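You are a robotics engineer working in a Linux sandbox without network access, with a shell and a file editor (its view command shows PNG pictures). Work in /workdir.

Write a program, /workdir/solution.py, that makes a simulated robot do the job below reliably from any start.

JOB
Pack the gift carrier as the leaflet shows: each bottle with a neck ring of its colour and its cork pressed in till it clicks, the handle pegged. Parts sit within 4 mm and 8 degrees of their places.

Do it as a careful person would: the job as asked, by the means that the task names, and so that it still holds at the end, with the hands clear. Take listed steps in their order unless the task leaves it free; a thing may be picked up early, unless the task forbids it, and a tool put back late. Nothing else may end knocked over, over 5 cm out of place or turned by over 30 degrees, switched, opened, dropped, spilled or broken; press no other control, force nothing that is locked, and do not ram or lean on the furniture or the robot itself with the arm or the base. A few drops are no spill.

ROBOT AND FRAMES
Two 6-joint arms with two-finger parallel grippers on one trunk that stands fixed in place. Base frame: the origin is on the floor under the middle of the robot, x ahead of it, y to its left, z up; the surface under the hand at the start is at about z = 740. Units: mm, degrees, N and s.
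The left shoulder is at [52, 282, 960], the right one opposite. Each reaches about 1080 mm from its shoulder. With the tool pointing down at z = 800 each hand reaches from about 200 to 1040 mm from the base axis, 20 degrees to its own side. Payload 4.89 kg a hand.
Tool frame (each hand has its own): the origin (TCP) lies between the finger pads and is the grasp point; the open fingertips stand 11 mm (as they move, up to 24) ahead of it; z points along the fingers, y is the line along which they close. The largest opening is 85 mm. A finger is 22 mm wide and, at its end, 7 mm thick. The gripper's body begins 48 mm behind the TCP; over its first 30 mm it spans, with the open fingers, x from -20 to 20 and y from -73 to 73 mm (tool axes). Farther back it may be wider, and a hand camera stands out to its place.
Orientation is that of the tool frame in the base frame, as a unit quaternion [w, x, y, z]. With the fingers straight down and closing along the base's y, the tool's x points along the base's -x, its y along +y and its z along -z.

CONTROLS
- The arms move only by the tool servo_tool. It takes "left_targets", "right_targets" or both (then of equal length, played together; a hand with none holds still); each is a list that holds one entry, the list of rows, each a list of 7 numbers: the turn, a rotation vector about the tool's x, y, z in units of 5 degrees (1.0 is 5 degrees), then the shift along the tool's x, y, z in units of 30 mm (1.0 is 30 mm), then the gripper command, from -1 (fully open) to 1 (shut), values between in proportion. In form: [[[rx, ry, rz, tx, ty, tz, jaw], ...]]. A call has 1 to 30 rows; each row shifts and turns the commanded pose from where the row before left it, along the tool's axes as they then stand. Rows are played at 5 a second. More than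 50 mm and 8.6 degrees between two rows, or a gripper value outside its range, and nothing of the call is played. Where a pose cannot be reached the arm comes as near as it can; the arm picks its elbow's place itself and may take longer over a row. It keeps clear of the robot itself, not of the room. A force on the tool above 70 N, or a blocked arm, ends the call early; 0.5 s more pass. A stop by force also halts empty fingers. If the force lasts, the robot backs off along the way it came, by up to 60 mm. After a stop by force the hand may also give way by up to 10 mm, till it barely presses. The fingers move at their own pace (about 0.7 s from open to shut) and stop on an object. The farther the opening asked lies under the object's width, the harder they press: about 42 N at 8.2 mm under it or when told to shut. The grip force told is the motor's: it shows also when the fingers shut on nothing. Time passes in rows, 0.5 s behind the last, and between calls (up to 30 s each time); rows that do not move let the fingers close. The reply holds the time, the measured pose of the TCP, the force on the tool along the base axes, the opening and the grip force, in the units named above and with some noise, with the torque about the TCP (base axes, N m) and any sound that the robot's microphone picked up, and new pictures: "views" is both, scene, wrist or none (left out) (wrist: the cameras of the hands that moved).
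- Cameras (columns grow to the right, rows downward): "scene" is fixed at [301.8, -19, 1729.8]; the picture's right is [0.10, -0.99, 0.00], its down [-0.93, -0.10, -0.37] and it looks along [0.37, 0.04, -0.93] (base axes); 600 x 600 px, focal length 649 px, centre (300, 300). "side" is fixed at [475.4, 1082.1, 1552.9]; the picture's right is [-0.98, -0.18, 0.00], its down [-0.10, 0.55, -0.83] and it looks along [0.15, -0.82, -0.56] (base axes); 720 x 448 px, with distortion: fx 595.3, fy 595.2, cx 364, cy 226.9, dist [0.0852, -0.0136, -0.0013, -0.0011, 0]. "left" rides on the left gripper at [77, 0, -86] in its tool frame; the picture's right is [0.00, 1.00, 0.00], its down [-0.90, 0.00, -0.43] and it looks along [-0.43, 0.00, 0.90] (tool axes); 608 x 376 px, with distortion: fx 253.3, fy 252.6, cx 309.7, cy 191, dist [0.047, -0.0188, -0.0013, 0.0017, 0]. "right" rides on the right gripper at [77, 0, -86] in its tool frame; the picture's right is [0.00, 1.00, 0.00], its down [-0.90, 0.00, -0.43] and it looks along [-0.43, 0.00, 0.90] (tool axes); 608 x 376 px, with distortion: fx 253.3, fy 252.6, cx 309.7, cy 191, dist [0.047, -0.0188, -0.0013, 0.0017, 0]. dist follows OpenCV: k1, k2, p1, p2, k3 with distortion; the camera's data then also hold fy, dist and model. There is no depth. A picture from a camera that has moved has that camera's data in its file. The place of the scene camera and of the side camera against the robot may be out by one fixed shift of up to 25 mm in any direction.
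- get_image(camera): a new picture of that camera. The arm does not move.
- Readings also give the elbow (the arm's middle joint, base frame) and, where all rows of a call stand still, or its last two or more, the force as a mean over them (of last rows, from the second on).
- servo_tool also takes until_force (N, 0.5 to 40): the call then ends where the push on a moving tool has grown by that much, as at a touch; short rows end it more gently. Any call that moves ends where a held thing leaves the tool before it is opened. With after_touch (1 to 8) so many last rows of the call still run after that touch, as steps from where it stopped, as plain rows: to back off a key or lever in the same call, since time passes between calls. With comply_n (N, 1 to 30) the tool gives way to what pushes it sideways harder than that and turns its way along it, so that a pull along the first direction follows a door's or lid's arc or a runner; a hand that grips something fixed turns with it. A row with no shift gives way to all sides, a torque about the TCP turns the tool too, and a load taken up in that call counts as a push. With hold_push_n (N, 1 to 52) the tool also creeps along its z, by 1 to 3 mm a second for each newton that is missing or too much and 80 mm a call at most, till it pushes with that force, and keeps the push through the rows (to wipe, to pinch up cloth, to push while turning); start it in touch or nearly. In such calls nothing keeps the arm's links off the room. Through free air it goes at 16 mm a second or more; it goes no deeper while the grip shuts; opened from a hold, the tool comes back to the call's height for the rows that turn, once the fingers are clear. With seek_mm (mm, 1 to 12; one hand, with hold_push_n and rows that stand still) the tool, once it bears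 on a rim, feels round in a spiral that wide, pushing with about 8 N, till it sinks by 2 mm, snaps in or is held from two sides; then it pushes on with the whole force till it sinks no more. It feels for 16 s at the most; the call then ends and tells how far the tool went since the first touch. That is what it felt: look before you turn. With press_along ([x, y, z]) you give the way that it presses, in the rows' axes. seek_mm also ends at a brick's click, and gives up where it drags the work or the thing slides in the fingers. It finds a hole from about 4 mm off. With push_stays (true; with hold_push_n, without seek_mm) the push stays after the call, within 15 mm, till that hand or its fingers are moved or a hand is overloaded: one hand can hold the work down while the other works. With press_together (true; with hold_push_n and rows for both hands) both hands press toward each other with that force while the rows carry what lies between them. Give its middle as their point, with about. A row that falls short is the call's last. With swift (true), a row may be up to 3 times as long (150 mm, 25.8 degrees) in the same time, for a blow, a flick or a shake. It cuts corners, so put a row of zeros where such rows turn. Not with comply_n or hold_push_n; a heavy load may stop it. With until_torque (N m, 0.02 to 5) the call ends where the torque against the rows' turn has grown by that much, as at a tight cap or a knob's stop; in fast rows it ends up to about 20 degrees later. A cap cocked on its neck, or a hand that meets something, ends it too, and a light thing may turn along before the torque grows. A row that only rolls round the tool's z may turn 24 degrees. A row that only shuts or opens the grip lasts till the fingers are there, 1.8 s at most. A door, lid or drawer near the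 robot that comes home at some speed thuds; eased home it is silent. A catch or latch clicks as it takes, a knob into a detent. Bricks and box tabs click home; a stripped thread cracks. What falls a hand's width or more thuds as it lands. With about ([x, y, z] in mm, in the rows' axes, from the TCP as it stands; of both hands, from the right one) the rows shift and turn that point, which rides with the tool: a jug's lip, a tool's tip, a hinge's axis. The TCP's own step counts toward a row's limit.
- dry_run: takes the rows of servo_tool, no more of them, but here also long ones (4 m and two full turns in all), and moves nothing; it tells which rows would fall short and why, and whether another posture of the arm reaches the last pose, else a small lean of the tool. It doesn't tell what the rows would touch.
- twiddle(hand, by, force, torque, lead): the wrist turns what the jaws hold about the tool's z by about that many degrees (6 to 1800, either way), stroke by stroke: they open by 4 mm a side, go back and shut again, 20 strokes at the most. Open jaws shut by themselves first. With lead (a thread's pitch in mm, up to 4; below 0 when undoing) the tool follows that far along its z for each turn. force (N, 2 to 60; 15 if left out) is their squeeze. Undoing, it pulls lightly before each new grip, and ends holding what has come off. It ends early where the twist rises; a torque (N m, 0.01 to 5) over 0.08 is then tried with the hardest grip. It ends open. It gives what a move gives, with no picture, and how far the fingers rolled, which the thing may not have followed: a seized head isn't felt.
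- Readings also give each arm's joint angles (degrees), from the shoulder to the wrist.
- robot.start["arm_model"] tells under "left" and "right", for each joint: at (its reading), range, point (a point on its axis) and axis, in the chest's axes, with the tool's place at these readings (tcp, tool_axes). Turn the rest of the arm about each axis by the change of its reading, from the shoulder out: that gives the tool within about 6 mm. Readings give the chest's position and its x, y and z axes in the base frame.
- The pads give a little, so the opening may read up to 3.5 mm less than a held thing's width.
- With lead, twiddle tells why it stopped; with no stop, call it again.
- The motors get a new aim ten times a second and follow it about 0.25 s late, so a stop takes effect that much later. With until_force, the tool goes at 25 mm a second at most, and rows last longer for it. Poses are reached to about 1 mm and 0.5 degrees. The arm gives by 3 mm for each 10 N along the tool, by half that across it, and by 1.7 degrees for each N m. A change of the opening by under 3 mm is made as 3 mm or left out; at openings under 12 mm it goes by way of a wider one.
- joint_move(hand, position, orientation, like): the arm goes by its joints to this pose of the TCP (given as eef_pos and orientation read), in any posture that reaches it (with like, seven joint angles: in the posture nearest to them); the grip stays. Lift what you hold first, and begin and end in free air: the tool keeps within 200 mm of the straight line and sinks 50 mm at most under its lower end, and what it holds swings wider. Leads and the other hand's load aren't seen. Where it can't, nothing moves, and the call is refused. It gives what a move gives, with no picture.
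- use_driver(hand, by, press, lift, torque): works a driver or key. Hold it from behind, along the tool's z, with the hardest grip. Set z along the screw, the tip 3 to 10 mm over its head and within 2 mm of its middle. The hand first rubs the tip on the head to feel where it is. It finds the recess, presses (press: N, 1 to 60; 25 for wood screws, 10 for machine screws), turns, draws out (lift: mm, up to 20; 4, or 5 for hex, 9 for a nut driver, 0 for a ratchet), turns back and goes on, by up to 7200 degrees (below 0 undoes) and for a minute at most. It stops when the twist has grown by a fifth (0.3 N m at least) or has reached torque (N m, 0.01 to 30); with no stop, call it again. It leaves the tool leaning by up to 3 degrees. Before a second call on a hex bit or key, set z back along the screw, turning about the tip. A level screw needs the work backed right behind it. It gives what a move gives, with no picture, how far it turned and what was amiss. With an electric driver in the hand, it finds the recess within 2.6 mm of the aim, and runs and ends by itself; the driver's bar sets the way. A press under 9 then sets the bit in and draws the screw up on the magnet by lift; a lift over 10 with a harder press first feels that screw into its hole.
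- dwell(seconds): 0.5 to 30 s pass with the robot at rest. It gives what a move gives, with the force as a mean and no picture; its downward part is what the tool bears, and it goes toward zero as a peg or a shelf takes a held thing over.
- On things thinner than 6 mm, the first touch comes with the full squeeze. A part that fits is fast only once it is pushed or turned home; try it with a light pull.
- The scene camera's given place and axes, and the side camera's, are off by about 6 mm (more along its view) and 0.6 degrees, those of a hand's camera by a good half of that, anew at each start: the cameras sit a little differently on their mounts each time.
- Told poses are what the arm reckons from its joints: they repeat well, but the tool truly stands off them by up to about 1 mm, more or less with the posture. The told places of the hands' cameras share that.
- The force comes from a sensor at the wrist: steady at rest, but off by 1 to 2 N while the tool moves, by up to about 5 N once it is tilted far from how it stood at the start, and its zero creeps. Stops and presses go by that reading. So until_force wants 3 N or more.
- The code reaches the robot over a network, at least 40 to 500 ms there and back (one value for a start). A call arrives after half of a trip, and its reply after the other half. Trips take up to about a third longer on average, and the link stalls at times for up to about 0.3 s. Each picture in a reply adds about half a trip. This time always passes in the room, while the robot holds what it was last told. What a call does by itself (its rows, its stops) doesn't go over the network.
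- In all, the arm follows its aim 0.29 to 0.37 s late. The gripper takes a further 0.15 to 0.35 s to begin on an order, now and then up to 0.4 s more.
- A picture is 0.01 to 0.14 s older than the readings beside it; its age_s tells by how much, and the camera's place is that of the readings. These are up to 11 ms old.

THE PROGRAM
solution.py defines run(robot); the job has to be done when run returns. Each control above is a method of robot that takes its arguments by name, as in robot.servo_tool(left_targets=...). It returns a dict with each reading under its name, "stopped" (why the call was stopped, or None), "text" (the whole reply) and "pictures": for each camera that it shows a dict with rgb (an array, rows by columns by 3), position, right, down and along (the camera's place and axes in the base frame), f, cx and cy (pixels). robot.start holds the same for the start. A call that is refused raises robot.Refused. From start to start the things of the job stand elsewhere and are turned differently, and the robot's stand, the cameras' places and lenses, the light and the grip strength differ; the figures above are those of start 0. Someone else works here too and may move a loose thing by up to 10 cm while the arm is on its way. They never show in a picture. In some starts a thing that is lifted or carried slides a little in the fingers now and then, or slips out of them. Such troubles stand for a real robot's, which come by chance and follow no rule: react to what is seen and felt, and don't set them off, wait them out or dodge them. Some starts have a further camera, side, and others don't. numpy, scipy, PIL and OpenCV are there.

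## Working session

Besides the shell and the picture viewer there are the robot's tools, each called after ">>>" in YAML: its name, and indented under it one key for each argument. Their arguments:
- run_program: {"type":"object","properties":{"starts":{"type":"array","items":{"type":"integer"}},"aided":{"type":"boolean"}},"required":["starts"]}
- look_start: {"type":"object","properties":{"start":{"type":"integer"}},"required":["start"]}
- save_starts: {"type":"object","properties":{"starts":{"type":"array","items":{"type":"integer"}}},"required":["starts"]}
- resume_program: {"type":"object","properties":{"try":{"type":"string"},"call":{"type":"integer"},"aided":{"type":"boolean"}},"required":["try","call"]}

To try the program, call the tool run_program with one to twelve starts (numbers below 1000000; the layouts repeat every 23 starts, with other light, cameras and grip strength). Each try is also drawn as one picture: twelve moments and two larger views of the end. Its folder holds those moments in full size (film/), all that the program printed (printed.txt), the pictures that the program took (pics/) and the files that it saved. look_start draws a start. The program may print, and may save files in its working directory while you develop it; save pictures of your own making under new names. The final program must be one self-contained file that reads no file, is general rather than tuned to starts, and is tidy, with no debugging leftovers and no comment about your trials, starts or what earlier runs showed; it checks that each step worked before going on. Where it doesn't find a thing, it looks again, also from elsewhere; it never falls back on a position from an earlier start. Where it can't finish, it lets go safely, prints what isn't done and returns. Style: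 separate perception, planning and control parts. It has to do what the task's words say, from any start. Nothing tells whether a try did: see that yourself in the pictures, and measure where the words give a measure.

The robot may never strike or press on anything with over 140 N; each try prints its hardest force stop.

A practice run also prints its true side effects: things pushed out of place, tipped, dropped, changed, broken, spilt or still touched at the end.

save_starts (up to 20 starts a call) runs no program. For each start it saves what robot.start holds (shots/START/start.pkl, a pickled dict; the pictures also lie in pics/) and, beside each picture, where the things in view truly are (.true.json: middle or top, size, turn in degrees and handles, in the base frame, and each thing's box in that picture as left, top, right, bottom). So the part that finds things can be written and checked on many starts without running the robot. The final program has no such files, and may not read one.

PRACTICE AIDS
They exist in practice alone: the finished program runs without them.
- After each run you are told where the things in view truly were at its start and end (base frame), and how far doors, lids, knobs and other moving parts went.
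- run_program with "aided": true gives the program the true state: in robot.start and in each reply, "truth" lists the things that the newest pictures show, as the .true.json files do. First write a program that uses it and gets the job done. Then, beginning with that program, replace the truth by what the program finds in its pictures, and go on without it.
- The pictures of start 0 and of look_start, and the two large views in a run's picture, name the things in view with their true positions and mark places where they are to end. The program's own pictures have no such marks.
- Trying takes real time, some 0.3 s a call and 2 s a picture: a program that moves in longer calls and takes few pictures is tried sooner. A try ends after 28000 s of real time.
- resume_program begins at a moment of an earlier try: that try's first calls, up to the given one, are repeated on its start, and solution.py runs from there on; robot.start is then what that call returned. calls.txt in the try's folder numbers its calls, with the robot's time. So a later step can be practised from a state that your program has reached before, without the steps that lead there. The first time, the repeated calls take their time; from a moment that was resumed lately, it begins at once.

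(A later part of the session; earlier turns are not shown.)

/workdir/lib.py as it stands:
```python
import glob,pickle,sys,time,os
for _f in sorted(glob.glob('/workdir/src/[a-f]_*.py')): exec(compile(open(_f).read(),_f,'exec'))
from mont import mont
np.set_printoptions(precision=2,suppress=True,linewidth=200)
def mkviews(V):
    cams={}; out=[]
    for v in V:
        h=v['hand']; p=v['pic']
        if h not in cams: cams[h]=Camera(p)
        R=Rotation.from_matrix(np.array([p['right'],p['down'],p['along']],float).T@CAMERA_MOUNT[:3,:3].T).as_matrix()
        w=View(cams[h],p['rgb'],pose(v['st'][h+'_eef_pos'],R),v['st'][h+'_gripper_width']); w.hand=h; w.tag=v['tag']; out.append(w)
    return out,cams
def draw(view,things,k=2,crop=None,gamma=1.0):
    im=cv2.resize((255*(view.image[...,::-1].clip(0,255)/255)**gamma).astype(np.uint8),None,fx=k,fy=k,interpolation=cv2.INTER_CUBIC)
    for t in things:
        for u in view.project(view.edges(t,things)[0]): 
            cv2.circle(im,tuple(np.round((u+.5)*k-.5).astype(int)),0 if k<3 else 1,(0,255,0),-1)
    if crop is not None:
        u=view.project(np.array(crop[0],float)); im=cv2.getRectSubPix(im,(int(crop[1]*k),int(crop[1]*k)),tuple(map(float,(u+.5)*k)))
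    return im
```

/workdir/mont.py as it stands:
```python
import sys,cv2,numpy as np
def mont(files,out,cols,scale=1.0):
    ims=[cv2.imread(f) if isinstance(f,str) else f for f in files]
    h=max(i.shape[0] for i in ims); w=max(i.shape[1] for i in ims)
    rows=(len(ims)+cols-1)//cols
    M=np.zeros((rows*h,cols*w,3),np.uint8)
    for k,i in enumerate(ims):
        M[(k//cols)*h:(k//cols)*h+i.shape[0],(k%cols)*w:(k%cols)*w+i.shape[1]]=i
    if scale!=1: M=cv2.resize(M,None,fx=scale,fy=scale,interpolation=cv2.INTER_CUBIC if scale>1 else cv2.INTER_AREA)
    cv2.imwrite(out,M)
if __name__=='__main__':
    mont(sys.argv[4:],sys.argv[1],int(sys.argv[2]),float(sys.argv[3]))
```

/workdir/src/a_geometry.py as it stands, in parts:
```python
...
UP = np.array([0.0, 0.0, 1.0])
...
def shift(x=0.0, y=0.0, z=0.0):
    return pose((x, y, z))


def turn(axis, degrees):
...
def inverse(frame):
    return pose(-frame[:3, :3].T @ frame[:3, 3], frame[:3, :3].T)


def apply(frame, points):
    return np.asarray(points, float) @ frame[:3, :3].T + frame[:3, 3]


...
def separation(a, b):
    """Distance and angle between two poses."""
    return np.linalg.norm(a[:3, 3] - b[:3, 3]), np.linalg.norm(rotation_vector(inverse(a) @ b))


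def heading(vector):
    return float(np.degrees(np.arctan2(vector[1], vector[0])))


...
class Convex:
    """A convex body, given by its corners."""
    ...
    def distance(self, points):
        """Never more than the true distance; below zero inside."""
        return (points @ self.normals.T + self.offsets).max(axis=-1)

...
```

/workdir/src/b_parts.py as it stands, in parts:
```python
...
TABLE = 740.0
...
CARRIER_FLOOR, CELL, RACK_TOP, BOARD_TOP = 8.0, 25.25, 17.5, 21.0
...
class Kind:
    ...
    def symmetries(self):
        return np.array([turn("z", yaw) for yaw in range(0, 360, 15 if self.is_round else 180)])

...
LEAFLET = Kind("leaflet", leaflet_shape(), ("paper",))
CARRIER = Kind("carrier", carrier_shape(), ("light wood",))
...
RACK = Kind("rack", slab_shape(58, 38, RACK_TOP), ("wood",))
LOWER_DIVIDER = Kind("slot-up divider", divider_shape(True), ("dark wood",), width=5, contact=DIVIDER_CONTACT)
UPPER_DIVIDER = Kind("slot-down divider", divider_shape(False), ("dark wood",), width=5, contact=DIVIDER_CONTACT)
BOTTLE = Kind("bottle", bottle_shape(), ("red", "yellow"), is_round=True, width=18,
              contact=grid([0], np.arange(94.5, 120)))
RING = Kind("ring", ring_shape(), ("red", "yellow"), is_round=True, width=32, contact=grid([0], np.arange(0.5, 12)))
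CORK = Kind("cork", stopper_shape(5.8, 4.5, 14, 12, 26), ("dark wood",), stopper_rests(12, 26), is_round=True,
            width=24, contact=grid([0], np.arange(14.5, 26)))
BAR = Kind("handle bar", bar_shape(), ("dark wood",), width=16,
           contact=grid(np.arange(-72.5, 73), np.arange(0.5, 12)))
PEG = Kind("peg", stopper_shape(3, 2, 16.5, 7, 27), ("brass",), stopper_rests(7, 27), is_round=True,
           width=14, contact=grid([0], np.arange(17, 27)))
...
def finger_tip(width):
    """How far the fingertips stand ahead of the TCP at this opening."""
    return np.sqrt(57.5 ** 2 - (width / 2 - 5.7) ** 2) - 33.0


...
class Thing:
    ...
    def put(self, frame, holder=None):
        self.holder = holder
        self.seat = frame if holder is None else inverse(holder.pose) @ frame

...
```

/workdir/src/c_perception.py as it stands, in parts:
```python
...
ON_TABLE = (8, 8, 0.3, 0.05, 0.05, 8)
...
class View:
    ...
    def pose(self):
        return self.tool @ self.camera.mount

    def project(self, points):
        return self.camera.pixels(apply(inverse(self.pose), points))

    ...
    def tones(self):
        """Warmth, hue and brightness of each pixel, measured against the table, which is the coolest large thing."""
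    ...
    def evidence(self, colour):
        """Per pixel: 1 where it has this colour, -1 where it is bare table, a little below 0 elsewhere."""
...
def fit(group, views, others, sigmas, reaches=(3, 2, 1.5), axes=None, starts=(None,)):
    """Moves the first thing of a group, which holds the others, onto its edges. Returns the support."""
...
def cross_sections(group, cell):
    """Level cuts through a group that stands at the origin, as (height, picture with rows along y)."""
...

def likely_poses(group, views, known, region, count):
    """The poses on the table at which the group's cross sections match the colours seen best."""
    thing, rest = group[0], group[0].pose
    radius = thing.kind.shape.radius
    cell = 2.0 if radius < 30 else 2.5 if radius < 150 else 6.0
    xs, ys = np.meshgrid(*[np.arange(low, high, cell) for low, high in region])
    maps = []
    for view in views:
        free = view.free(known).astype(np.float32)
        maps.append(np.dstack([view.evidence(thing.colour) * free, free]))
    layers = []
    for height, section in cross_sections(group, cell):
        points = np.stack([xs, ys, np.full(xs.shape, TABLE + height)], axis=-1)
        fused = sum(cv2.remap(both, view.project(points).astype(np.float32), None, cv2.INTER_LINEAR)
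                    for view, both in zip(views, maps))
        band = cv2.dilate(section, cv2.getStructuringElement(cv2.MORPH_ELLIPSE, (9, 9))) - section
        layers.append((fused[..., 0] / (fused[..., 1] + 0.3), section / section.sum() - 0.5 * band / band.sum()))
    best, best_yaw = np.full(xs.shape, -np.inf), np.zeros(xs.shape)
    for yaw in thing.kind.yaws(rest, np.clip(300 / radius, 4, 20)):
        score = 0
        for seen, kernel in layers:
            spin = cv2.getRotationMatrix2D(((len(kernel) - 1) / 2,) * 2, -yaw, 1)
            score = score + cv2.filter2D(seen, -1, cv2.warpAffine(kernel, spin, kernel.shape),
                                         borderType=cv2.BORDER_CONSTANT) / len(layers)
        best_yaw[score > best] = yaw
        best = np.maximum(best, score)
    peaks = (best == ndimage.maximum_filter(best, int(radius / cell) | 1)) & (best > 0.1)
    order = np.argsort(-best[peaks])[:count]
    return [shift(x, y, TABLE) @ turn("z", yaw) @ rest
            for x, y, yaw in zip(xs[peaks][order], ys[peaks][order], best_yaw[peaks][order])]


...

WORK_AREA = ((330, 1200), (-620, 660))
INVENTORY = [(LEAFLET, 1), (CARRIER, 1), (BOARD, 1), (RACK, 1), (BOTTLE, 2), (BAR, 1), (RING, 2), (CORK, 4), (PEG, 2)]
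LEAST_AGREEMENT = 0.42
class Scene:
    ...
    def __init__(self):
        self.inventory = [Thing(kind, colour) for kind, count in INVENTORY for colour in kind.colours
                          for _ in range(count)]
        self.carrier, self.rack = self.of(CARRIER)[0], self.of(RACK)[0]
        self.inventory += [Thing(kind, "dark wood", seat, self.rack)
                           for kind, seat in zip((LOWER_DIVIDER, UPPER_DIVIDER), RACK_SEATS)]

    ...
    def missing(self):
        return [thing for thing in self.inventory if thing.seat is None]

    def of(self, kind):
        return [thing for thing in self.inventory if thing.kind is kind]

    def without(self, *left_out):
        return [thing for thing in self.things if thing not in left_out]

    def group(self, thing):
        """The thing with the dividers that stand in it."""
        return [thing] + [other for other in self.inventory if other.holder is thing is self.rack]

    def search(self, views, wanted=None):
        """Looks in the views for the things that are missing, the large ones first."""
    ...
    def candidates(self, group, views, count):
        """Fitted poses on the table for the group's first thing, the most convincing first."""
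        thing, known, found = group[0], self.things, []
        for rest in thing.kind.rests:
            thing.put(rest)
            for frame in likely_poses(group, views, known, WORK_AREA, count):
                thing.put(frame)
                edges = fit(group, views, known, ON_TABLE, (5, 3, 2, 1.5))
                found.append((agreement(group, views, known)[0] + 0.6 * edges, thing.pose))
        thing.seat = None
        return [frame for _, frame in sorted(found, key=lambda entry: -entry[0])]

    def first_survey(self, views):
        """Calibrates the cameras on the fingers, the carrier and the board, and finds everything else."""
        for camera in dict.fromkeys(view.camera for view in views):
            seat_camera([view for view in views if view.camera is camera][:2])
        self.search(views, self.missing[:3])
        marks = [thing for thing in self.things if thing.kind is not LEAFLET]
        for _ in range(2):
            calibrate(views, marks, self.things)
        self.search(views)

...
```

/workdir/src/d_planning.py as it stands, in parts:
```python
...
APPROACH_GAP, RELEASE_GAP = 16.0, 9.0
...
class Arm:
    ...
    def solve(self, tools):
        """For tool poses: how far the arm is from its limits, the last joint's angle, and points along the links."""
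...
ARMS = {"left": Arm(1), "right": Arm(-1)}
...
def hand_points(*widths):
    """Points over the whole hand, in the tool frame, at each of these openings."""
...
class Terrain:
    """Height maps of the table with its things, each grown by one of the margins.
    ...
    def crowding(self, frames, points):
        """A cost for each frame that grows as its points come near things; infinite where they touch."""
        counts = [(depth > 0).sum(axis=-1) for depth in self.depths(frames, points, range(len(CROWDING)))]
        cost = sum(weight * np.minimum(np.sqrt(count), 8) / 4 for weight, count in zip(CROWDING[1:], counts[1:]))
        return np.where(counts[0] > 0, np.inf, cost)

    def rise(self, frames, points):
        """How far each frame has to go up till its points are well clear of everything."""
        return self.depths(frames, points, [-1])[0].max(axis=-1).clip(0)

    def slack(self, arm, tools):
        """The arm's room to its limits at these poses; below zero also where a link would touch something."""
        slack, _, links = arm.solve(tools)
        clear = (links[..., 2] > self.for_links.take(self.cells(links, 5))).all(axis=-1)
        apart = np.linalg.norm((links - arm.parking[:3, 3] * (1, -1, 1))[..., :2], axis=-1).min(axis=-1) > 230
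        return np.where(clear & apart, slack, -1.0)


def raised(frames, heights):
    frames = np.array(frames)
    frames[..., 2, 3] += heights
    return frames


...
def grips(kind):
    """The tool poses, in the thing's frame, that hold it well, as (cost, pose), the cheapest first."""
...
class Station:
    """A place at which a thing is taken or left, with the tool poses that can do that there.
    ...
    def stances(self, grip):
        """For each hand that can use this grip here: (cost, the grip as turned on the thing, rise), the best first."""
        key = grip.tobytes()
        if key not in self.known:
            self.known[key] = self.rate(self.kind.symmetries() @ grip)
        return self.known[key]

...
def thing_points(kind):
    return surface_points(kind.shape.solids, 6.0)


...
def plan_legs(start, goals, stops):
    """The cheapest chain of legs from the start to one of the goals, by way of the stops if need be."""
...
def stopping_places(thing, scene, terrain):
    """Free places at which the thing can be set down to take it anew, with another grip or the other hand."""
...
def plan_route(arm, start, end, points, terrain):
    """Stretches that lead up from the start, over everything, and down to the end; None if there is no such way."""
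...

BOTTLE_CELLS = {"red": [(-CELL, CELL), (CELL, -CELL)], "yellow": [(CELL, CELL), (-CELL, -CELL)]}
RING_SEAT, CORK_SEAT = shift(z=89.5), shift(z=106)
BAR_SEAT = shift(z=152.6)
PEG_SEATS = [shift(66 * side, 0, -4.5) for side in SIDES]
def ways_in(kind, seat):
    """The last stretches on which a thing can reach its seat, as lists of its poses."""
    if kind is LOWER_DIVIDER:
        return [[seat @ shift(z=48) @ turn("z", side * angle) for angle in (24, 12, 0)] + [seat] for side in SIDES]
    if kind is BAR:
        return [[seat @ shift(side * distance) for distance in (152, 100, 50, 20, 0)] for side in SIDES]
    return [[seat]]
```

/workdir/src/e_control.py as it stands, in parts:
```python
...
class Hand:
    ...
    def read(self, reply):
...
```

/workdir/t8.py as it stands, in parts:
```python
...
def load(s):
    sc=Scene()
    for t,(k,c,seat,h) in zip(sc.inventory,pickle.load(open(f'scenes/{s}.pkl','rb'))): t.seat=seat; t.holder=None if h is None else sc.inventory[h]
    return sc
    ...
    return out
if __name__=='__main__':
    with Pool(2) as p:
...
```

View /workdir/v/a.png

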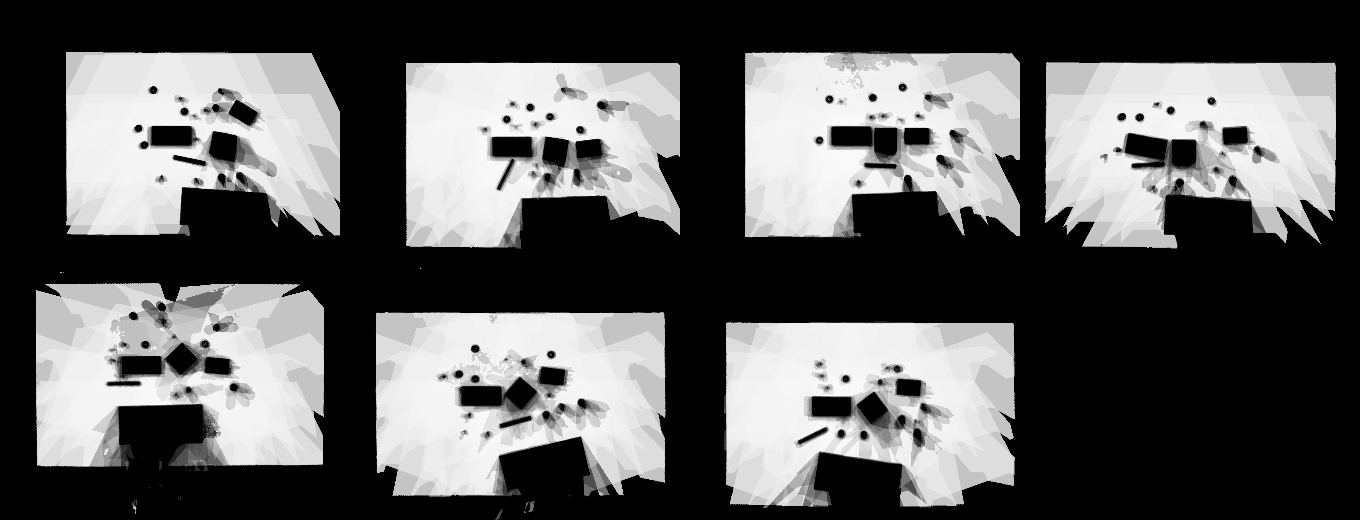

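```bash
cd /workdir && python3 - <<'E'
import re
p='src/c_perception.py'; s=open(p).read()
s=s.replace('''def likely_poses(group, views, known, region, count):
    """The poses on the table at which the group's cross sections match the colours seen best."""
    thing, rest = group[0], group[0].pose
    radius = thing.kind.shape.radius
    cell = 2.0 if radius < 30 else 2.5 if radius < 150 else 6.0
    xs, ys = np.meshgrid(*[np.arange(low, high, cell) for low, high in region])
    maps = []
    for view in views:
        free = view.free(known).astype(np.float32)
        maps.append(np.dstack([view.evidence(thing.colour) * free, free]))
    layers = []
    for height, section in cross_sections(group, cell):
        points = np.stack([xs, ys, np.full(xs.shape, TABLE + height)], axis=-1)
        fused = sum(cv2.remap(both, view.project(points).astype(np.float32), None, cv2.INTER_LINEAR)
                    for view, both in zip(views, maps))
        band = cv2.dilate(section, cv2.getStructuringElement(cv2.MORPH_ELLIPSE, (9, 9))) - section
        layers.append((fused[..., 0] / (fused[..., 1] + 0.3), section / section.sum() - 0.5 * band / band.sum()))
    best, best_yaw = np.full(xs.shape, -np.inf), np.zeros(xs.shape)
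''','''def level_grid(cell):
    """Points at table height over all the area that the hands can work in, in rows along y."""
    return np.stack(np.broadcast_arrays(*np.meshgrid(np.arange(150, 1250, cell), np.arange(-750, 750, cell)), TABLE), axis=-1)


def fused(views, pictures, masks, points):
    """What the pictures, one for each view, show at these points on average; only where the masks allow."""
    total = sum(cv2.remap(np.dstack([picture * mask, mask]).astype(np.float32),
                          view.project(points).astype(np.float32), None, cv2.INTER_LINEAR)
                for view, picture, mask in zip(views, pictures, masks))
    return total[..., 0] / (total[..., 1] + 0.3)


def table_top(views):
    """The room over the table, as a body: the hull of the largest bare patch."""
    points = level_grid(5.0)
    bare = fused(views, [view.tones[0] < 0.15 for view in views], [~view.blind for view in views], points) > 0.4
    labels = ndimage.label(ndimage.binary_opening(bare, iterations=2))[0]
    patch = points[labels == 1 + np.argmax(np.bincount(labels[bare], minlength=2)[1:])]
    outline = patch[ConvexHull(patch[:, :2]).vertices]
    return Convex(np.vstack([outline - 500 * UP, outline + 500 * UP]))


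def likely_poses(group, views, known, table, count):
    """The poses on the table at which the group's cross sections match the colours seen best."""
    thing, rest = group[0], group[0].pose
    radius = thing.kind.shape.radius
    cell = 2.0 if radius < 30 else 2.5 if radius < 150 else 6.0
    points, layers = level_grid(cell), []
    pictures, masks = [view.evidence(thing.colour) for view in views], [view.free(known) for view in views]
    for height, section in cross_sections(group, cell):
        band = cv2.dilate(section, cv2.getStructuringElement(cv2.MORPH_ELLIPSE, (9, 9))) - section
        layers.append((fused(views, pictures, masks, points + height * UP),
                       section / section.sum() - 0.5 * band / band.sum()))
    best, best_yaw = np.full(points.shape[:2], -np.inf), np.zeros(points.shape[:2])
''')
s=s.replace('''    peaks = (best == ndimage.maximum_filter(best, int(radius / cell) | 1)) & (best > 0.1)
    order = np.argsort(-best[peaks])[:count]
    return [shift(x, y, TABLE) @ turn("z", yaw) @ rest
            for x, y, yaw in zip(xs[peaks][order], ys[peaks][order], best_yaw[peaks][order])]
''','''    peaks = (best == ndimage.maximum_filter(best, int(radius / cell) | 1)) & (best > 0.1)
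    peaks[peaks] = table.distance(points[peaks]) < -15 - radius / 4
    order = np.argsort(-best[peaks])[:count]
    return [pose(point) @ turn("z", yaw) @ rest for point, yaw in zip(points[peaks][order], best_yaw[peaks][order])]
''')
s=s.replace('WORK_AREA = ((330, 1200), (-620, 660))\n','')
s=s.replace('''        self.carrier, self.rack = self.of(CARRIER)[0], self.of(RACK)[0]
''','''        self.carrier, self.rack, self.table = self.of(CARRIER)[0], self.of(RACK)[0], None
''')
s=s.replace('''            for frame in likely_poses(group, views, known, WORK_AREA, count):
                thing.put(frame)
                edges = fit(group, views, known, ON_TABLE, (5, 3, 2, 1.5))
''','''            for frame in likely_poses(group, views, known, self.table, count):
                thing.put(frame)
                if thing.kind is LEAFLET:
                    starts = itertools.product((-12, 0, 12, 24), (-20, 0, 20), [0], [0], [0], [0])
                    fit(group, views, known, (30, 30) + ON_TABLE[2:], (8, 5, 3, 2), starts=starts)
                edges = fit(group, views, known, ON_TABLE, (5, 3, 2, 1.5))
''')
s=s.replace('''        self.search(views, self.missing[:3])
''','''        self.table = table_top(views)
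        self.search(views, self.missing[:3])
''')
open(p,'w').write(s)

p='src/d_planning.py'; s=open(p).read()
s+='''

def is_packed(thing):
    return isinstance(thing.holder, Thing) and (thing.holder.kind is CARRIER or is_packed(thing.holder))


def open_seats(thing, scene):
    """The places that the leaflet shows for this part and that are still free, as (holder, seat on it)."""
    carrier, bottles = scene.carrier, scene.of(BOTTLE)
    seats = {LOWER_DIVIDER: [(carrier, shift(z=CARRIER_FLOOR))],
             UPPER_DIVIDER: [(carrier, shift(z=CARRIER_FLOOR) @ turn("z", 90))],
             BOTTLE: [(carrier, shift(x, y, CARRIER_FLOOR)) for x, y in BOTTLE_CELLS.get(thing.colour, ())],
             RING: [(bottle, RING_SEAT) for bottle in bottles if bottle.colour == thing.colour],
             CORK: [(bottle, CORK_SEAT) for bottle in bottles],
             BAR: [(carrier, BAR_SEAT)],
             PEG: [(scene.of(BAR)[0], seat) for seat in PEG_SEATS]}[thing.kind]
    taken = [other.pose for other in scene.of(thing.kind) if is_packed(other)]
    return [(holder, seat) for holder, seat in seats
            if all(separation(holder.pose @ seat, frame)[0] > 20 for frame in taken)]


def plan_packing(thing, scene):
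    """The legs that bring a part from where it is to one of its places in the carrier; None if there are none."""
    terrain = Terrain(scene.without(thing))
    start = Station(thing.kind, [thing.pose], terrain, APPROACH_GAP)
    goals = [Station(thing.kind, way, terrain, RELEASE_GAP, holder=holder)
             for holder, seat in open_seats(thing, scene) for way in ways_in(thing.kind, holder.pose @ seat)]
    return plan_legs(start, goals, lru_cache(lambda: stopping_places(thing, scene, terrain)))
'''
s=s.replace('''BOTTLE_CELLS = {''','''PACKING_ORDER = (LOWER_DIVIDER, UPPER_DIVIDER, BOTTLE, RING, CORK, BAR, PEG)
BOTTLE_CELLS = {''')
open(p,'w').write(s)
E
cat > t12.py <<'E'
from lib import *
import t8
from multiprocessing import Pool
cv2.setNumThreads(1)
def tl(T): return '%+.0f/%.0f'%(np.degrees(np.arcsin(T[2,0])),heading(-T[:3,0]))
def run(s):
    sc=t8.load(s); out=[f'== {s}']; at={n:a.parking for n,a in ARMS.items()}; last=None
    for kind in PACKING_ORDER:
        for t in sc.of(kind):
            t0=time.time(); legs=plan_packing(t,sc); dt=time.time()-t0
            if not legs:
                out.append(f'   {t} at {t.pose[:3,3].round()} yaw {heading(t.pose[:3,0]):.0f} NO PLAN {dt:.0f}s'); h,seat=open_seats(t,sc)[0]; t.put(h.pose@seat,h); continue
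            d=''
            for l in legs:
                arm=ARMS[l.hand]; t0=time.time(); w=kind.width
                if last and last!=l.hand:
                    if not plan_route(ARMS[last],at[last],ARMS[last].parking,hand_points(40),Terrain(sc.things)): d+=' NOPARK'
                    at[last]=ARMS[last].parking
                a=raised(l.start.pose@l.take,l.lift); r1=plan_route(arm,at[l.hand],a,hand_points(w+APPROACH_GAP),Terrain(sc.things))
                b=raised(l.end.way[0]@l.leave,l.end.headroom); r2=plan_route(arm,l.start.pose@l.take,b,np.vstack([hand_points(w),apply(inverse(l.leave),thing_points(kind))]),l.end.terrain)
                at[l.hand]=l.end.pose@l.leave; last=l.hand
                d+=f' | {l.hand[0]} c{l.cost:.1f} {tl(l.start.pose@l.take)}>{tl(at[l.hand])} tip{apply(l.take,[0,0,finger_tip(w)]).round()} r{len(r1 or [])},{len(r2 or [])} {time.time()-t0:.1f}s'+(' NOROUTE' if not(r1 and r2) else '')
            if V or len(legs)>1 or 'NO' in d or legs[0].cost>6 or dt>10: out.append(f'   {t} {t.pose[:2,3].round()} {dt:.1f}s'+d)
            t.put(legs[-1].end.pose,legs[-1].end.holder)
    return '\n'.join(out)
V='-v' in sys.argv
if __name__=='__main__':
    with Pool(2) as p:
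        for o in p.imap(run,[int(a) for a in sys.argv[1:] if a!='-v'] or range(23)): print(o,flush=True)
E
export OMP_NUM_THREADS=1 OPENBLAS_NUM_THREADS=1; time python3 t8.py
```

```text
 0 31s miss [] div 0.13 near fing 0.92 0.94 err max 4.3 n bottle | lea 0.83/4 car 0.97/7 boa 0.97/7 rac 0.96/5 bot 0.53/3 han 0.85/5 rin 0.90/4 cor 0.70/3U peg 0.60/4 E 0.80 0.93
 1 37s miss [] div 0.10 near fing 0.88 0.93 | lea 0.80/6 car 0.97/11 boa 0.97/10 rac 0.98/6 bot 0.58/5 han 0.84/9 rin 0.83/6 cor 0.72/5 peg 0.63/8 E 0.76 0.79
 2 32s miss [] div 0.10 near fing 0.94 0.94 err max 1.5 n bottle | lea 0.87/1 car 0.96/7 boa 0.97/8 rac 0.96/6 bot 0.58/2 han 0.77/7 rin 0.90/6 cor 0.71/3 peg 0.60/6 E 0.85 0.92
 3 32s miss [] div 0.08 near fing 0.94 0.94 err max 1.2  divider | lea 0.85/2 car 0.97/6 boa 0.97/9 rac 0.97/6 bot 0.58/2 han 0.85/8 rin 0.93/4 cor 0.66/5 peg 0.76/7 E 0.82 0.86
 4 31s miss [] div 0.09 near fing 0.90 0.86 err max 1.7 rass peg | lea 0.88/1 car 0.96/7 boa 0.97/6 rac 0.96/7 bot 0.62/3 han 0.77/5 rin 0.85/6 cor 0.66/5L peg 0.58/5 E 0.72 0.90
 5 30s miss [] div 0.13 near fing 0.93 0.94 err max 1.5 n bottle | lea 0.86/1 car 0.98/7 boa 0.97/7 rac 0.98/6 bot 0.64/3 han 0.85/4 rin 0.91/4 cor 0.76/5L peg 0.72/3 E 0.83 0.90
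 6 35s miss [] div 0.11 near fing 0.90 0.94 err max 1.4 ndle bar | lea 0.85/6 car 0.97/12 boa 0.97/8 rac 0.97/9 bot 0.59/7 han 0.85/8 rin 0.88/6 cor 0.73/6 peg 0.67/8 E 0.75 0.83
 7 30s miss [] div 0.08 near fing 0.86 0.94 err max 1.3  stopper | lea 0.85/3 car 0.95/7 boa 0.97/9 rac 0.95/6 bot 0.66/3 han 0.81/8 rin 0.84/3 cor 0.66/5 peg 0.70/5 E 0.76 0.91
 8 33s miss [] div 0.11 near fing 0.94 0.93 err max 1.6 eck ring | lea 0.82/5 car 0.97/12 boa 0.97/9 rac 0.97/9 bot 0.63/5 han 0.81/10 rin 0.91/6 cor 0.72/5 peg 0.69/10 E 0.82 0.81
 9 33s miss [] div 0.12 near fing 0.94 0.95 err max 1.0 r bottle | lea 0.85/6 car 0.97/10 boa 0.97/9 rac 0.96/8 bot 0.67/6 han 0.83/6 rin 0.90/6 cor 0.76/7 peg 0.69/8 E 0.75 0.78
10 34s miss [] div 0.06 near fing 0.93 0.95 err max 1.5 eck ring | lea 0.84/5 car 0.96/9 boa 0.97/11 rac 0.96/8 bot 0.57/7 han 0.79/11 rin 0.88/6 cor 0.72/9 peg 0.61/6 E 0.80 0.83
11 33s miss [] div 0.10 near fing 0.93 0.94 err max 1.6 r bottle | lea 0.80/8 car 0.96/7 boa 0.97/9 rac 0.96/7 bot 0.52/5 han 0.87/9 rin 0.88/3 cor 0.73/5 peg 0.70/5 E 0.76 0.74
12 35s miss [] div 0.17 near fing 0.93 0.94 err max 1.6 n bottle | lea 0.86/5 car 0.97/11 boa 0.97/11 rac 0.96/7 bot 0.64/6 han 0.84/9 rin 0.91/6 cor 0.74/5 peg 0.71/6 E 0.84 0.85
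13 35s miss [] div 0.09 near fing 0.92 0.93 | lea 0.83/4 car 0.97/7 boa 0.97/14 rac 0.96/8 bot 0.56/6 han 0.84/11 rin 0.89/6 cor 0.69/8 peg 0.68/5 E 0.74 0.88
14 35s miss [] div 0.11 near fing 0.95 0.94 | lea 0.81/5 car 0.96/11 boa 0.97/10 rac 0.97/8 bot 0.56/6 han 0.83/10 rin 0.89/5 cor 0.69/7 peg 0.60/6 E 0.83 0.88
15 36s miss [] div 0.11 near fing 0.86 0.93 | lea 0.81/5 car 0.96/10 boa 0.97/11 rac 0.96/8 bot 0.65/4 han 0.82/9 rin 0.89/6 cor 0.67/6 peg 0.71/7 E 0.71 0.54
16 36s miss [] div 0.17 near fing 0.92 0.92 err max 1.9  stopper | lea 0.87/3 car 0.95/7 boa 0.97/13 rac 0.97/7 bot 0.55/4 han 0.80/11 rin 0.89/7 cor 0.73/8 peg 0.68/9 E 0.78 0.80
17 36s miss [] div 0.17 near fing 0.94 0.94 | lea 0.86/5 car 0.97/8 boa 0.97/10 rac 0.96/6 bot 0.70/4 han 0.83/11 rin 0.91/5 cor 0.75/5U peg 0.69/5 E 0.84 0.85
18 35s miss [] div 0.15 near fing 0.94 0.95 | lea 0.90/5 car 0.97/6 boa 0.97/13 rac 0.96/7 bot 0.57/3 han 0.80/13 rin 0.86/5 cor 0.74/7 peg 0.70/6 E 0.84 0.81
19 36s miss [] div 0.10 near fing 0.95 0.95 | lea 0.84/4 car 0.97/7 boa 0.95/13 rac 0.97/7 bot 0.57/3 han 0.82/8 rin 0.88/5 cor 0.71/6 peg 0.67/8 E 0.81 0.88
20 35s miss [] div 0.12 near fing 0.90 0.93 | lea 0.76/6 car 0.97/9 boa 0.97/13 rac 0.96/8 bot 0.61/5 han 0.85/9 rin 0.87/6 cor 0.71/5 peg 0.70/8 E 0.80 0.73
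21 35s miss [] div 0.10 near fing 0.88 0.93 err max 2.0 n bottle | lea 0.89/6 car 0.97/11 boa 0.97/11 rac 0.96/8 bot 0.63/5 han 0.86/10 rin 0.86/7 cor 0.71/5 peg 0.68/6 E 0.73 0.76
22 35s miss [] div 0.12 near fing 0.94 0.94 err max 2.4 r bottle | lea 0.77/5 car 0.96/10 boa 0.96/12 rac 0.96/8 bot 0.63/4 han 0.81/9 rin 0.90/8 cor 0.76/6 peg 0.72/6 E 0.77 0.79
real	6m59.:00s
user	12m45.706s
sys	0m35.432s
```

```bash
cd /workdir && export OMP_NUM_THREADS=1 OPENBLAS_NUM_THREADS=1; time timeout 560 python3 t12.py -v 1 13
```

```text
== 1
   slot-up divider [775. 232.] 6.5s | l c1.5 +0/-71>+0/-91 tip[-17.   0.  50.] r3,3 0.1s
   slot-down divider [816. 246.] 5.6s | l c1.7 +0/109>-0/-1 tip[40. -0. 47.] r3,3 0.2s
   red bottle [913. 225.] 1.2s | l c1.2 +10/141>+10/104 tip[  2.  -2. 100.] r3,3 0.2s
   red bottle [581. 156.] 1.1s | l c1.6 +0/-165>+0/-76 tip[  0.   0. 100.] r3,3 0.1s
   yellow bottle [908.  93.] 0.8s | l c1.3 +20/130>+20/-106 tip[  1.  -2. 104.] r4,4 0.2s
   yellow bottle [713. 353.] 0.7s | l c1.4 +20/16>+20/89 tip[ -2.  -1. 104.] r3,3 0.1s
   red ring [524.  74.] 1.4s | l c2.1 +0/121>+0/-76 tip[0. 0. 2.] r3,3 0.2s
   red ring [ 861. -170.] 1.1s | r c2.1 +0/152>+0/-76 tip[0. 0. 2.] r3,3 0.3s
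   yellow ring [547. -49.] 1.7s | l c2.6 +0/32>+0/-121 tip[0. 0. 3.] r3,3 0.2s
   yellow ring [910. 150.] 1.0s | l c3.5 +10/-163>+10/-91 tip[5. 1. 4.] r3,3 0.1s
   cork [ 559. -151.] 4.8s | l c1.7 +0/-180>+0/-121 tip[ 0.  0. 12.] r3,3 0.1s
   cork [696.   6.] 3.6s | l c1.7 -0/2>+0/-76 tip[ 0.  0. 12.] r3,3 0.1s
   cork [654.  68.] 2.8s | l c1.7 +0/-134>+0/-76 tip[ 0.  0. 12.] r3,3 0.1s
   cork [966. -14.] 1.3s | r c5.2 +30/-129>+30/134 tip[-2. -2. 15.] r3,4 0.2s
   handle bar [ 789. -315.] 6.9s | r c1.6 +10/13>+10/-91 tip[-22.   0.   6.] r3,3 0.1s
   peg [632. -68.] 4.1s | l c4.8 +10/-15>+10/-91 tip[-7.  2. 20.] r3,3 0.2s
   peg [941. -66.] 2.0s | r c7.7 +10/-148>+10/-91 tip[-4. -3. 18.] r3,4 0.2s
== 13
   slot-up divider [647. 304.] 6.3s | l c5.0 -10/-109>-10/-9 tip[ 3. -0. 50.] r3,3 0.2s
   slot-down divider at [688. 289. 745.] yaw 71 NO PLAN 4s
   red bottle [880. 312.] 1.1s | l c2.5 +30/92>+30/141 tip[ -0.  -2. 104.] r4,3 0.2s
   red bottle [647. 148.] 1.0s | l c4.3 +10/-162>+10/-159 tip[  5.   1. 104.] r4,3 0.2s
   yellow bottle [777. 271.] 1.3s | l c2.2 +30/55>+30/156 tip[ -4.  -4. 104.] r4,3 0.2s
   yellow bottle [839. 408.] 1.0s | l c4.4 +10/-42>+10/141 tip[ -4.   4. 104.] r4,4 0.2s
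   red ring [554.  49.] 1.7s | l c4.3 +0/105>+0/-159 tip[0. 0. 2.] r3,3 0.2s
   red ring [811. 197.] 1.4s | l c4.7 -20/46>-20/-9 tip[5. 5. 6.] r3,3 0.1s
   yellow ring [652. -45.] 1.7s | l c4.2 +20/-73>+20/156 tip[-2.  7.  6.] r3,3 0.1s
   yellow ring [ 581. -141.] 1.6s | l c4.5 +10/-178>+10/141 tip[ 8. -0.  4.] r3,3 0.2s
   cork [730. 138.] 4.1s | l c1.9 +10/60>+10/-159 tip[-1. -2. 10.] r3,3 0.1s
   cork [ 727. -203.] 3.2s | l c2.0 +20/91>+20/141 tip[-0. -2. 14.] r4,3 0.1s
   cork [992. -77.] 1.5s | r c4.8 +50/-130>+50/-129 tip[ 4.  4. 16.] r3,3 0.2s
   cork [868.  -6.] 1.6s | l c2.1 +10/128>+10/141 tip[-0.  0. 12.] r3,3 0.2s
   handle bar [ 854. -136.] 46.4s | r c1.1 +10/-92>+10/-90 tip[0. 0. 6.] r3,3 0.2s | l c2.5 -20/-90>-20/-9 tip[26.  0.  6.] r3,3 0.2s
   peg [852.  46.] 2.7s | l c5.2 -0/-14>-0/-9 tip[-7.  2. 18.] r3,3 0.1s
   peg at [571. 305. 740.] yaw 0 NO PLAN 23s
real	1m46.980s
user	2m35.410s
sys	0m0.356s
```

```bash
cd /workdir && python3 - <<'E'
p='src/d_planning.py'; s=open(p).read()
s=s.replace("for distance in (152, 100, 50, 20, 0)]","for distance in range(150, -1, -25)]")
open(p,'w').write(s)
E
cat > t13.py <<'E'
from lib import *
import t8
sc=t8.load(13); t=sc.of(LOWER_DIVIDER)[0]; h,seat=open_seats(t,sc)[0]; t.put(h.pose@seat,h)
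t=sc.of(UPPER_DIVIDER)[0]; terrain=Terrain(sc.without(t)); h,seat=open_seats(t,sc)[0]
start = Station(t.kind, [t.pose], terrain, APPROACH_GAP); goal=Station(t.kind,[h.pose@seat],terrain,RELEASE_GAP)
print(len(grips(t.kind)),goal.headroom,start.headroom)
a=[(c,g) for c,g in grips(t.kind) if start.stances(g)]; b=[(c,g) for c,g in grips(t.kind) if goal.stances(g)]
print(len(a),len(b))
n=0
for c,g in grips(t.kind):
    for s in t.kind.symmetries():
        T=goal.pose@s@g; cr=terrain.crowding(T,hand_points(5,14))
        if cr<np.inf:
            r=max(terrain.rise(T,hand_points(5,14)),goal.headroom)
            n+=1
            if n%25==0: print(round(c,2),apply(s@g,[0,0,24.5]),round(np.degrees(np.arcsin(T[2,0]))),'crowd',cr.round(1),'rise',round(r),[(ARMS[k].solve(T)[0].round(),ARMS[k].solve(raised(T,r))[0].round(),terrain.slack(ARMS[k],T).round()) for k in ARMS])
print(n)
E
python3 t13.py | head -50
```

```text
2927 122.55596923828125 124.9473876953125
2927 10
0.21 [25.4   0.   37.91] 10 crowd 0.7 rise 123 [(np.float64(15.0), np.float64(-8.0), np.float64(15.0)), (np.float64(-190.0), np.float64(-209.0), np.float64(-190.0))]
0.23 [-28.22   0.    37.91] 10 crowd 0.4 rise 123 [(np.float64(-1.0), np.float64(-23.0), np.float64(-1.0)), (np.float64(-87.0), np.float64(-106.0), np.float64(-87.0))]
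0.24 [36.71  0.   46.91] 0 crowd 1.1 rise 123 [(np.float64(12.0), np.float64(-12.0), np.float64(12.0)), (np.float64(-164.0), np.float64(-184.0), np.float64(-164.0))]
0.25 [31.04 -0.   46.91] -10 crowd 0.3 rise 123 [(np.float64(14.0), np.float64(-10.0), np.float64(14.0)), (np.float64(-195.0), np.float64(-215.0), np.float64(-195.0))]
0.28 [33.87  0.   46.91] 10 crowd 0.7 rise 123 [(np.float64(14.0), np.float64(-10.0), np.float64(14.0)), (np.float64(-197.0), np.float64(-217.0), np.float64(-197.0))]
0.29 [36.69 -0.   46.91] -10 crowd 0.9 rise 123 [(np.float64(14.0), np.float64(-10.0), np.float64(14.0)), (np.float64(-199.0), np.float64(-219.0), np.float64(-199.0))]
0.33 [22.56  0.   34.92] 20 crowd 0.3 rise 123 [(np.float64(16.0), np.float64(-5.0), np.float64(16.0)), (np.float64(-222.0), np.float64(-240.0), np.float64(-222.0))]
0.34 [-25.38   0.    40.92] 20 crowd 0.3 rise 123 [(np.float64(-10.0), np.float64(-31.0), np.float64(-10.0)), (np.float64(-60.0), np.float64(-77.0), np.float64(-60.0))]
0.36 [28.2   0.   34.92] 20 crowd 0.6 rise 123 [(np.float64(16.0), np.float64(-5.0), np.float64(16.0)), (np.float64(-226.0), np.float64(-245.0), np.float64(-226.0))]
0.4 [-28.2    0.    46.92] 20 crowd 0.3 rise 123 [(np.float64(-11.0), np.float64(-33.0), np.float64(-11.0)), (np.float64(-59.0), np.float64(-76.0), np.float64(-59.0))]
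0.47 [-14.07   0.    34.92] -30 crowd 2.0 rise 123 [(np.float64(-16.0), np.float64(-33.0), np.float64(-16.0)), (np.float64(-41.0), np.float64(-54.0), np.float64(-41.0))]
0.49 [16.9  -0.   40.92] -30 crowd 0.7 rise 123 [(np.float64(15.0), np.float64(-4.0), np.float64(15.0)), (np.float64(-253.0), np.float64(-271.0), np.float64(-253.0))]
0.51 [-19.72   0.    37.92] -30 crowd 0.3 rise 123 [(np.float64(-17.0), np.float64(-36.0), np.float64(-17.0)), (np.float64(-38.0), np.float64(-51.0), np.float64(-38.0))]
0.53 [22.54 -0.   43.92] -30 crowd 0.2 rise 123 [(np.float64(15.0), np.float64(-6.0), np.float64(15.0)), (np.float64(-258.0), np.float64(-276.0), np.float64(-258.0))]
0.54 [25.37  0.   40.92] 30 crowd 0.3 rise 123 [(np.float64(15.0), np.float64(-5.0), np.float64(15.0)), (np.float64(-260.0), np.float64(-277.0), np.float64(-260.0))]
0.56 [-28.19   0.    37.92] 30 crowd 0.8 rise 123 [(np.float64(-20.0), np.float64(-38.0), np.float64(-20.0)), (np.float64(-33.0), np.float64(-46.0), np.float64(-33.0))]
0.71 [-14.06   0.    31.93] -40 crowd 0.7 rise 123 [(np.float64(-26.0), np.float64(-40.0), np.float64(-26.0)), (np.float64(-21.0), np.float64(-28.0), np.float64(-21.0))]
0.72 [-42.35   0.    43.91] 0 crowd 2.6 rise 123 [(np.float64(3.0), np.float64(-20.0), np.float64(3.0)), (np.float64(-109.0), np.float64(-130.0), np.float64(-109.0))]
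0.75 [-19.71   0.    34.93] -40 crowd 0.4 rise 123 [(np.float64(-28.0), np.float64(-43.0), np.float64(-28.0)), (np.float64(-18.0), np.float64(-25.0), np.float64(-18.0))]
0.77 [22.53 -0.   40.93] -40 crowd 0.3 rise 123 [(np.float64(12.0), np.float64(-5.0), np.float64(12.0)), (np.float64(-292.0), np.float64(-308.0), np.float64(-292.0))]
0.79 [-25.35   0.    34.93] -40 crowd 1.8 rise 123 [(np.float64(-30.0), np.float64(-44.0), np.float64(-30.0)), (np.float64(-14.0), np.float64(-22.0), np.float64(-14.0))]
0.82 [-22.54   0.    46.92] 30 crowd 0.1 rise 123 [(np.float64(-19.0), np.float64(-38.0), np.float64(-19.0)), (np.float64(-36.0), np.float64(-51.0), np.float64(-36.0))]
0.93 [14.06  0.   46.93] 40 crowd 0.7 rise 123 [(np.float64(13.0), np.float64(-5.0), np.float64(13.0)), (np.float64(-286.0), np.float64(-303.0), np.float64(-286.0))]
0.96 [-11.24   0.    46.93] 40 crowd 2.1 rise 123 [(np.float64(-26.0), np.float64(-42.0), np.float64(-26.0)), (np.float64(-23.0), np.float64(-32.0), np.float64(-23.0))]
0.99 [-19.71   0.    46.93] -40 crowd 0.2 rise 123 [(np.float64(-29.0), np.float64(-45.0), np.float64(-29.0)), (np.float64(-18.0), np.float64(-27.0), np.float64(-18.0))]
0.99 [-16.87   0.    37.94] 50 crowd 0.6 rise 123 [(np.float64(-39.0), np.float64(-50.0), np.float64(-39.0)), (np.float64(-6.0), np.float64(-8.0), np.float64(-6.0))]
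1.01 [19.7   0.   43.94] 50 crowd 0.3 rise 123 [(np.float64(6.0), np.float64(-8.0), np.float64(6.0)), (np.float64(-324.0), np.float64(-338.0), np.float64(-324.0))]
1.03 [22.52 -0.   46.94] -50 crowd 0.2 rise 123 [(np.float64(6.0), np.float64(-9.0), np.float64(6.0)), (np.float64(-327.0), np.float64(-341.0), np.float64(-327.0))]
1.05 [-28.18   0.    46.93] -40 crowd 0.3 rise 123 [(np.float64(-31.0), np.float64(-48.0), np.float64(-31.0)), (np.float64(-13.0), np.float64(-22.0), np.float64(-13.0))]
1.1 [42.35 -0.   49.91] 0 crowd 0.3 rise 123 [(np.float64(12.0), np.float64(-13.0), np.float64(12.0)), (np.float64(-168.0), np.float64(-189.0), np.float64(-168.0))]
1.18 [-31.04   0.    49.91] -10 crowd 0.3 rise 123 [(np.float64(-3.0), np.float64(-27.0), np.float64(-3.0)), (np.float64(-86.0), np.float64(-107.0), np.float64(-86.0))]
1.2 [-11.22   0.    43.96] 60 crowd 1.0 rise 123 [(np.float64(-50.0), np.float64(-58.0), np.float64(-50.0)), (np.float64(-6.0), np.float64(-1.0), np.float64(-6.0))]
1.24 [-16.86   0.    43.96] -60 crowd 0.7 rise 123 [(np.float64(-52.0), np.float64(-61.0), np.float64(-52.0)), (np.float64(-3.0), np.float64(2.0), np.float64(-3.0))]
1.26 [19.69 -0.   43.96] -60 crowd 0.6 rise 123 [(np.float64(-3.0), np.float64(-14.0), np.float64(-3.0)), (np.float64(-358.0), np.float64(-369.0), np.float64(-358.0))]
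1.28 [45.18  0.   46.91] 0 crowd 0.3 rise 123 [(np.float64(12.0), np.float64(-12.0), np.float64(12.0)), (np.float64(-170.0), np.float64(-190.0), np.float64(-170.0))]
1.31 [-28.16   0.    46.96] 60 crowd 0.9 rise 123 [(np.float64(-57.0), np.float64(-66.0), np.float64(-57.0)), (np.float64(5.0), np.float64(9.0), np.float64(5.0))]
1.47 [-36.65   0.    46.93] -40 crowd 2.0 rise 123 [(np.float64(-34.0), np.float64(-51.0), np.float64(-34.0)), (np.float64(-8.0), np.float64(-17.0), np.float64(-8.0))]
1.61 [ 8.4  -0.   49.94] -50 crowd 0.8 rise 123 [(np.float64(8.0), np.float64(-7.0), np.float64(8.0)), (np.float64(-316.0), np.float64(-330.0), np.float64(-316.0))]
1.67 [16.88  0.   49.93] 40 crowd 0.3 rise 123 [(np.float64(12.0), np.float64(-6.0), np.float64(12.0)), (np.float64(-289.0), np.float64(-305.0), np.float64(-289.0))]
1.76 [-28.18   0.    49.93] 40 crowd 0.3 rise 123 [(np.float64(-32.0), np.float64(-48.0), np.float64(-32.0)), (np.float64(-13.0), np.float64(-23.0), np.float64(-13.0))]
2.03 [-33.81   0.    49.94] -50 crowd 0.9 rise 123 [(np.float64(-45.0), np.float64(-59.0), np.float64(-45.0)), (np.float64(4.0), np.float64(0.0), np.float64(4.0))]
1040
```

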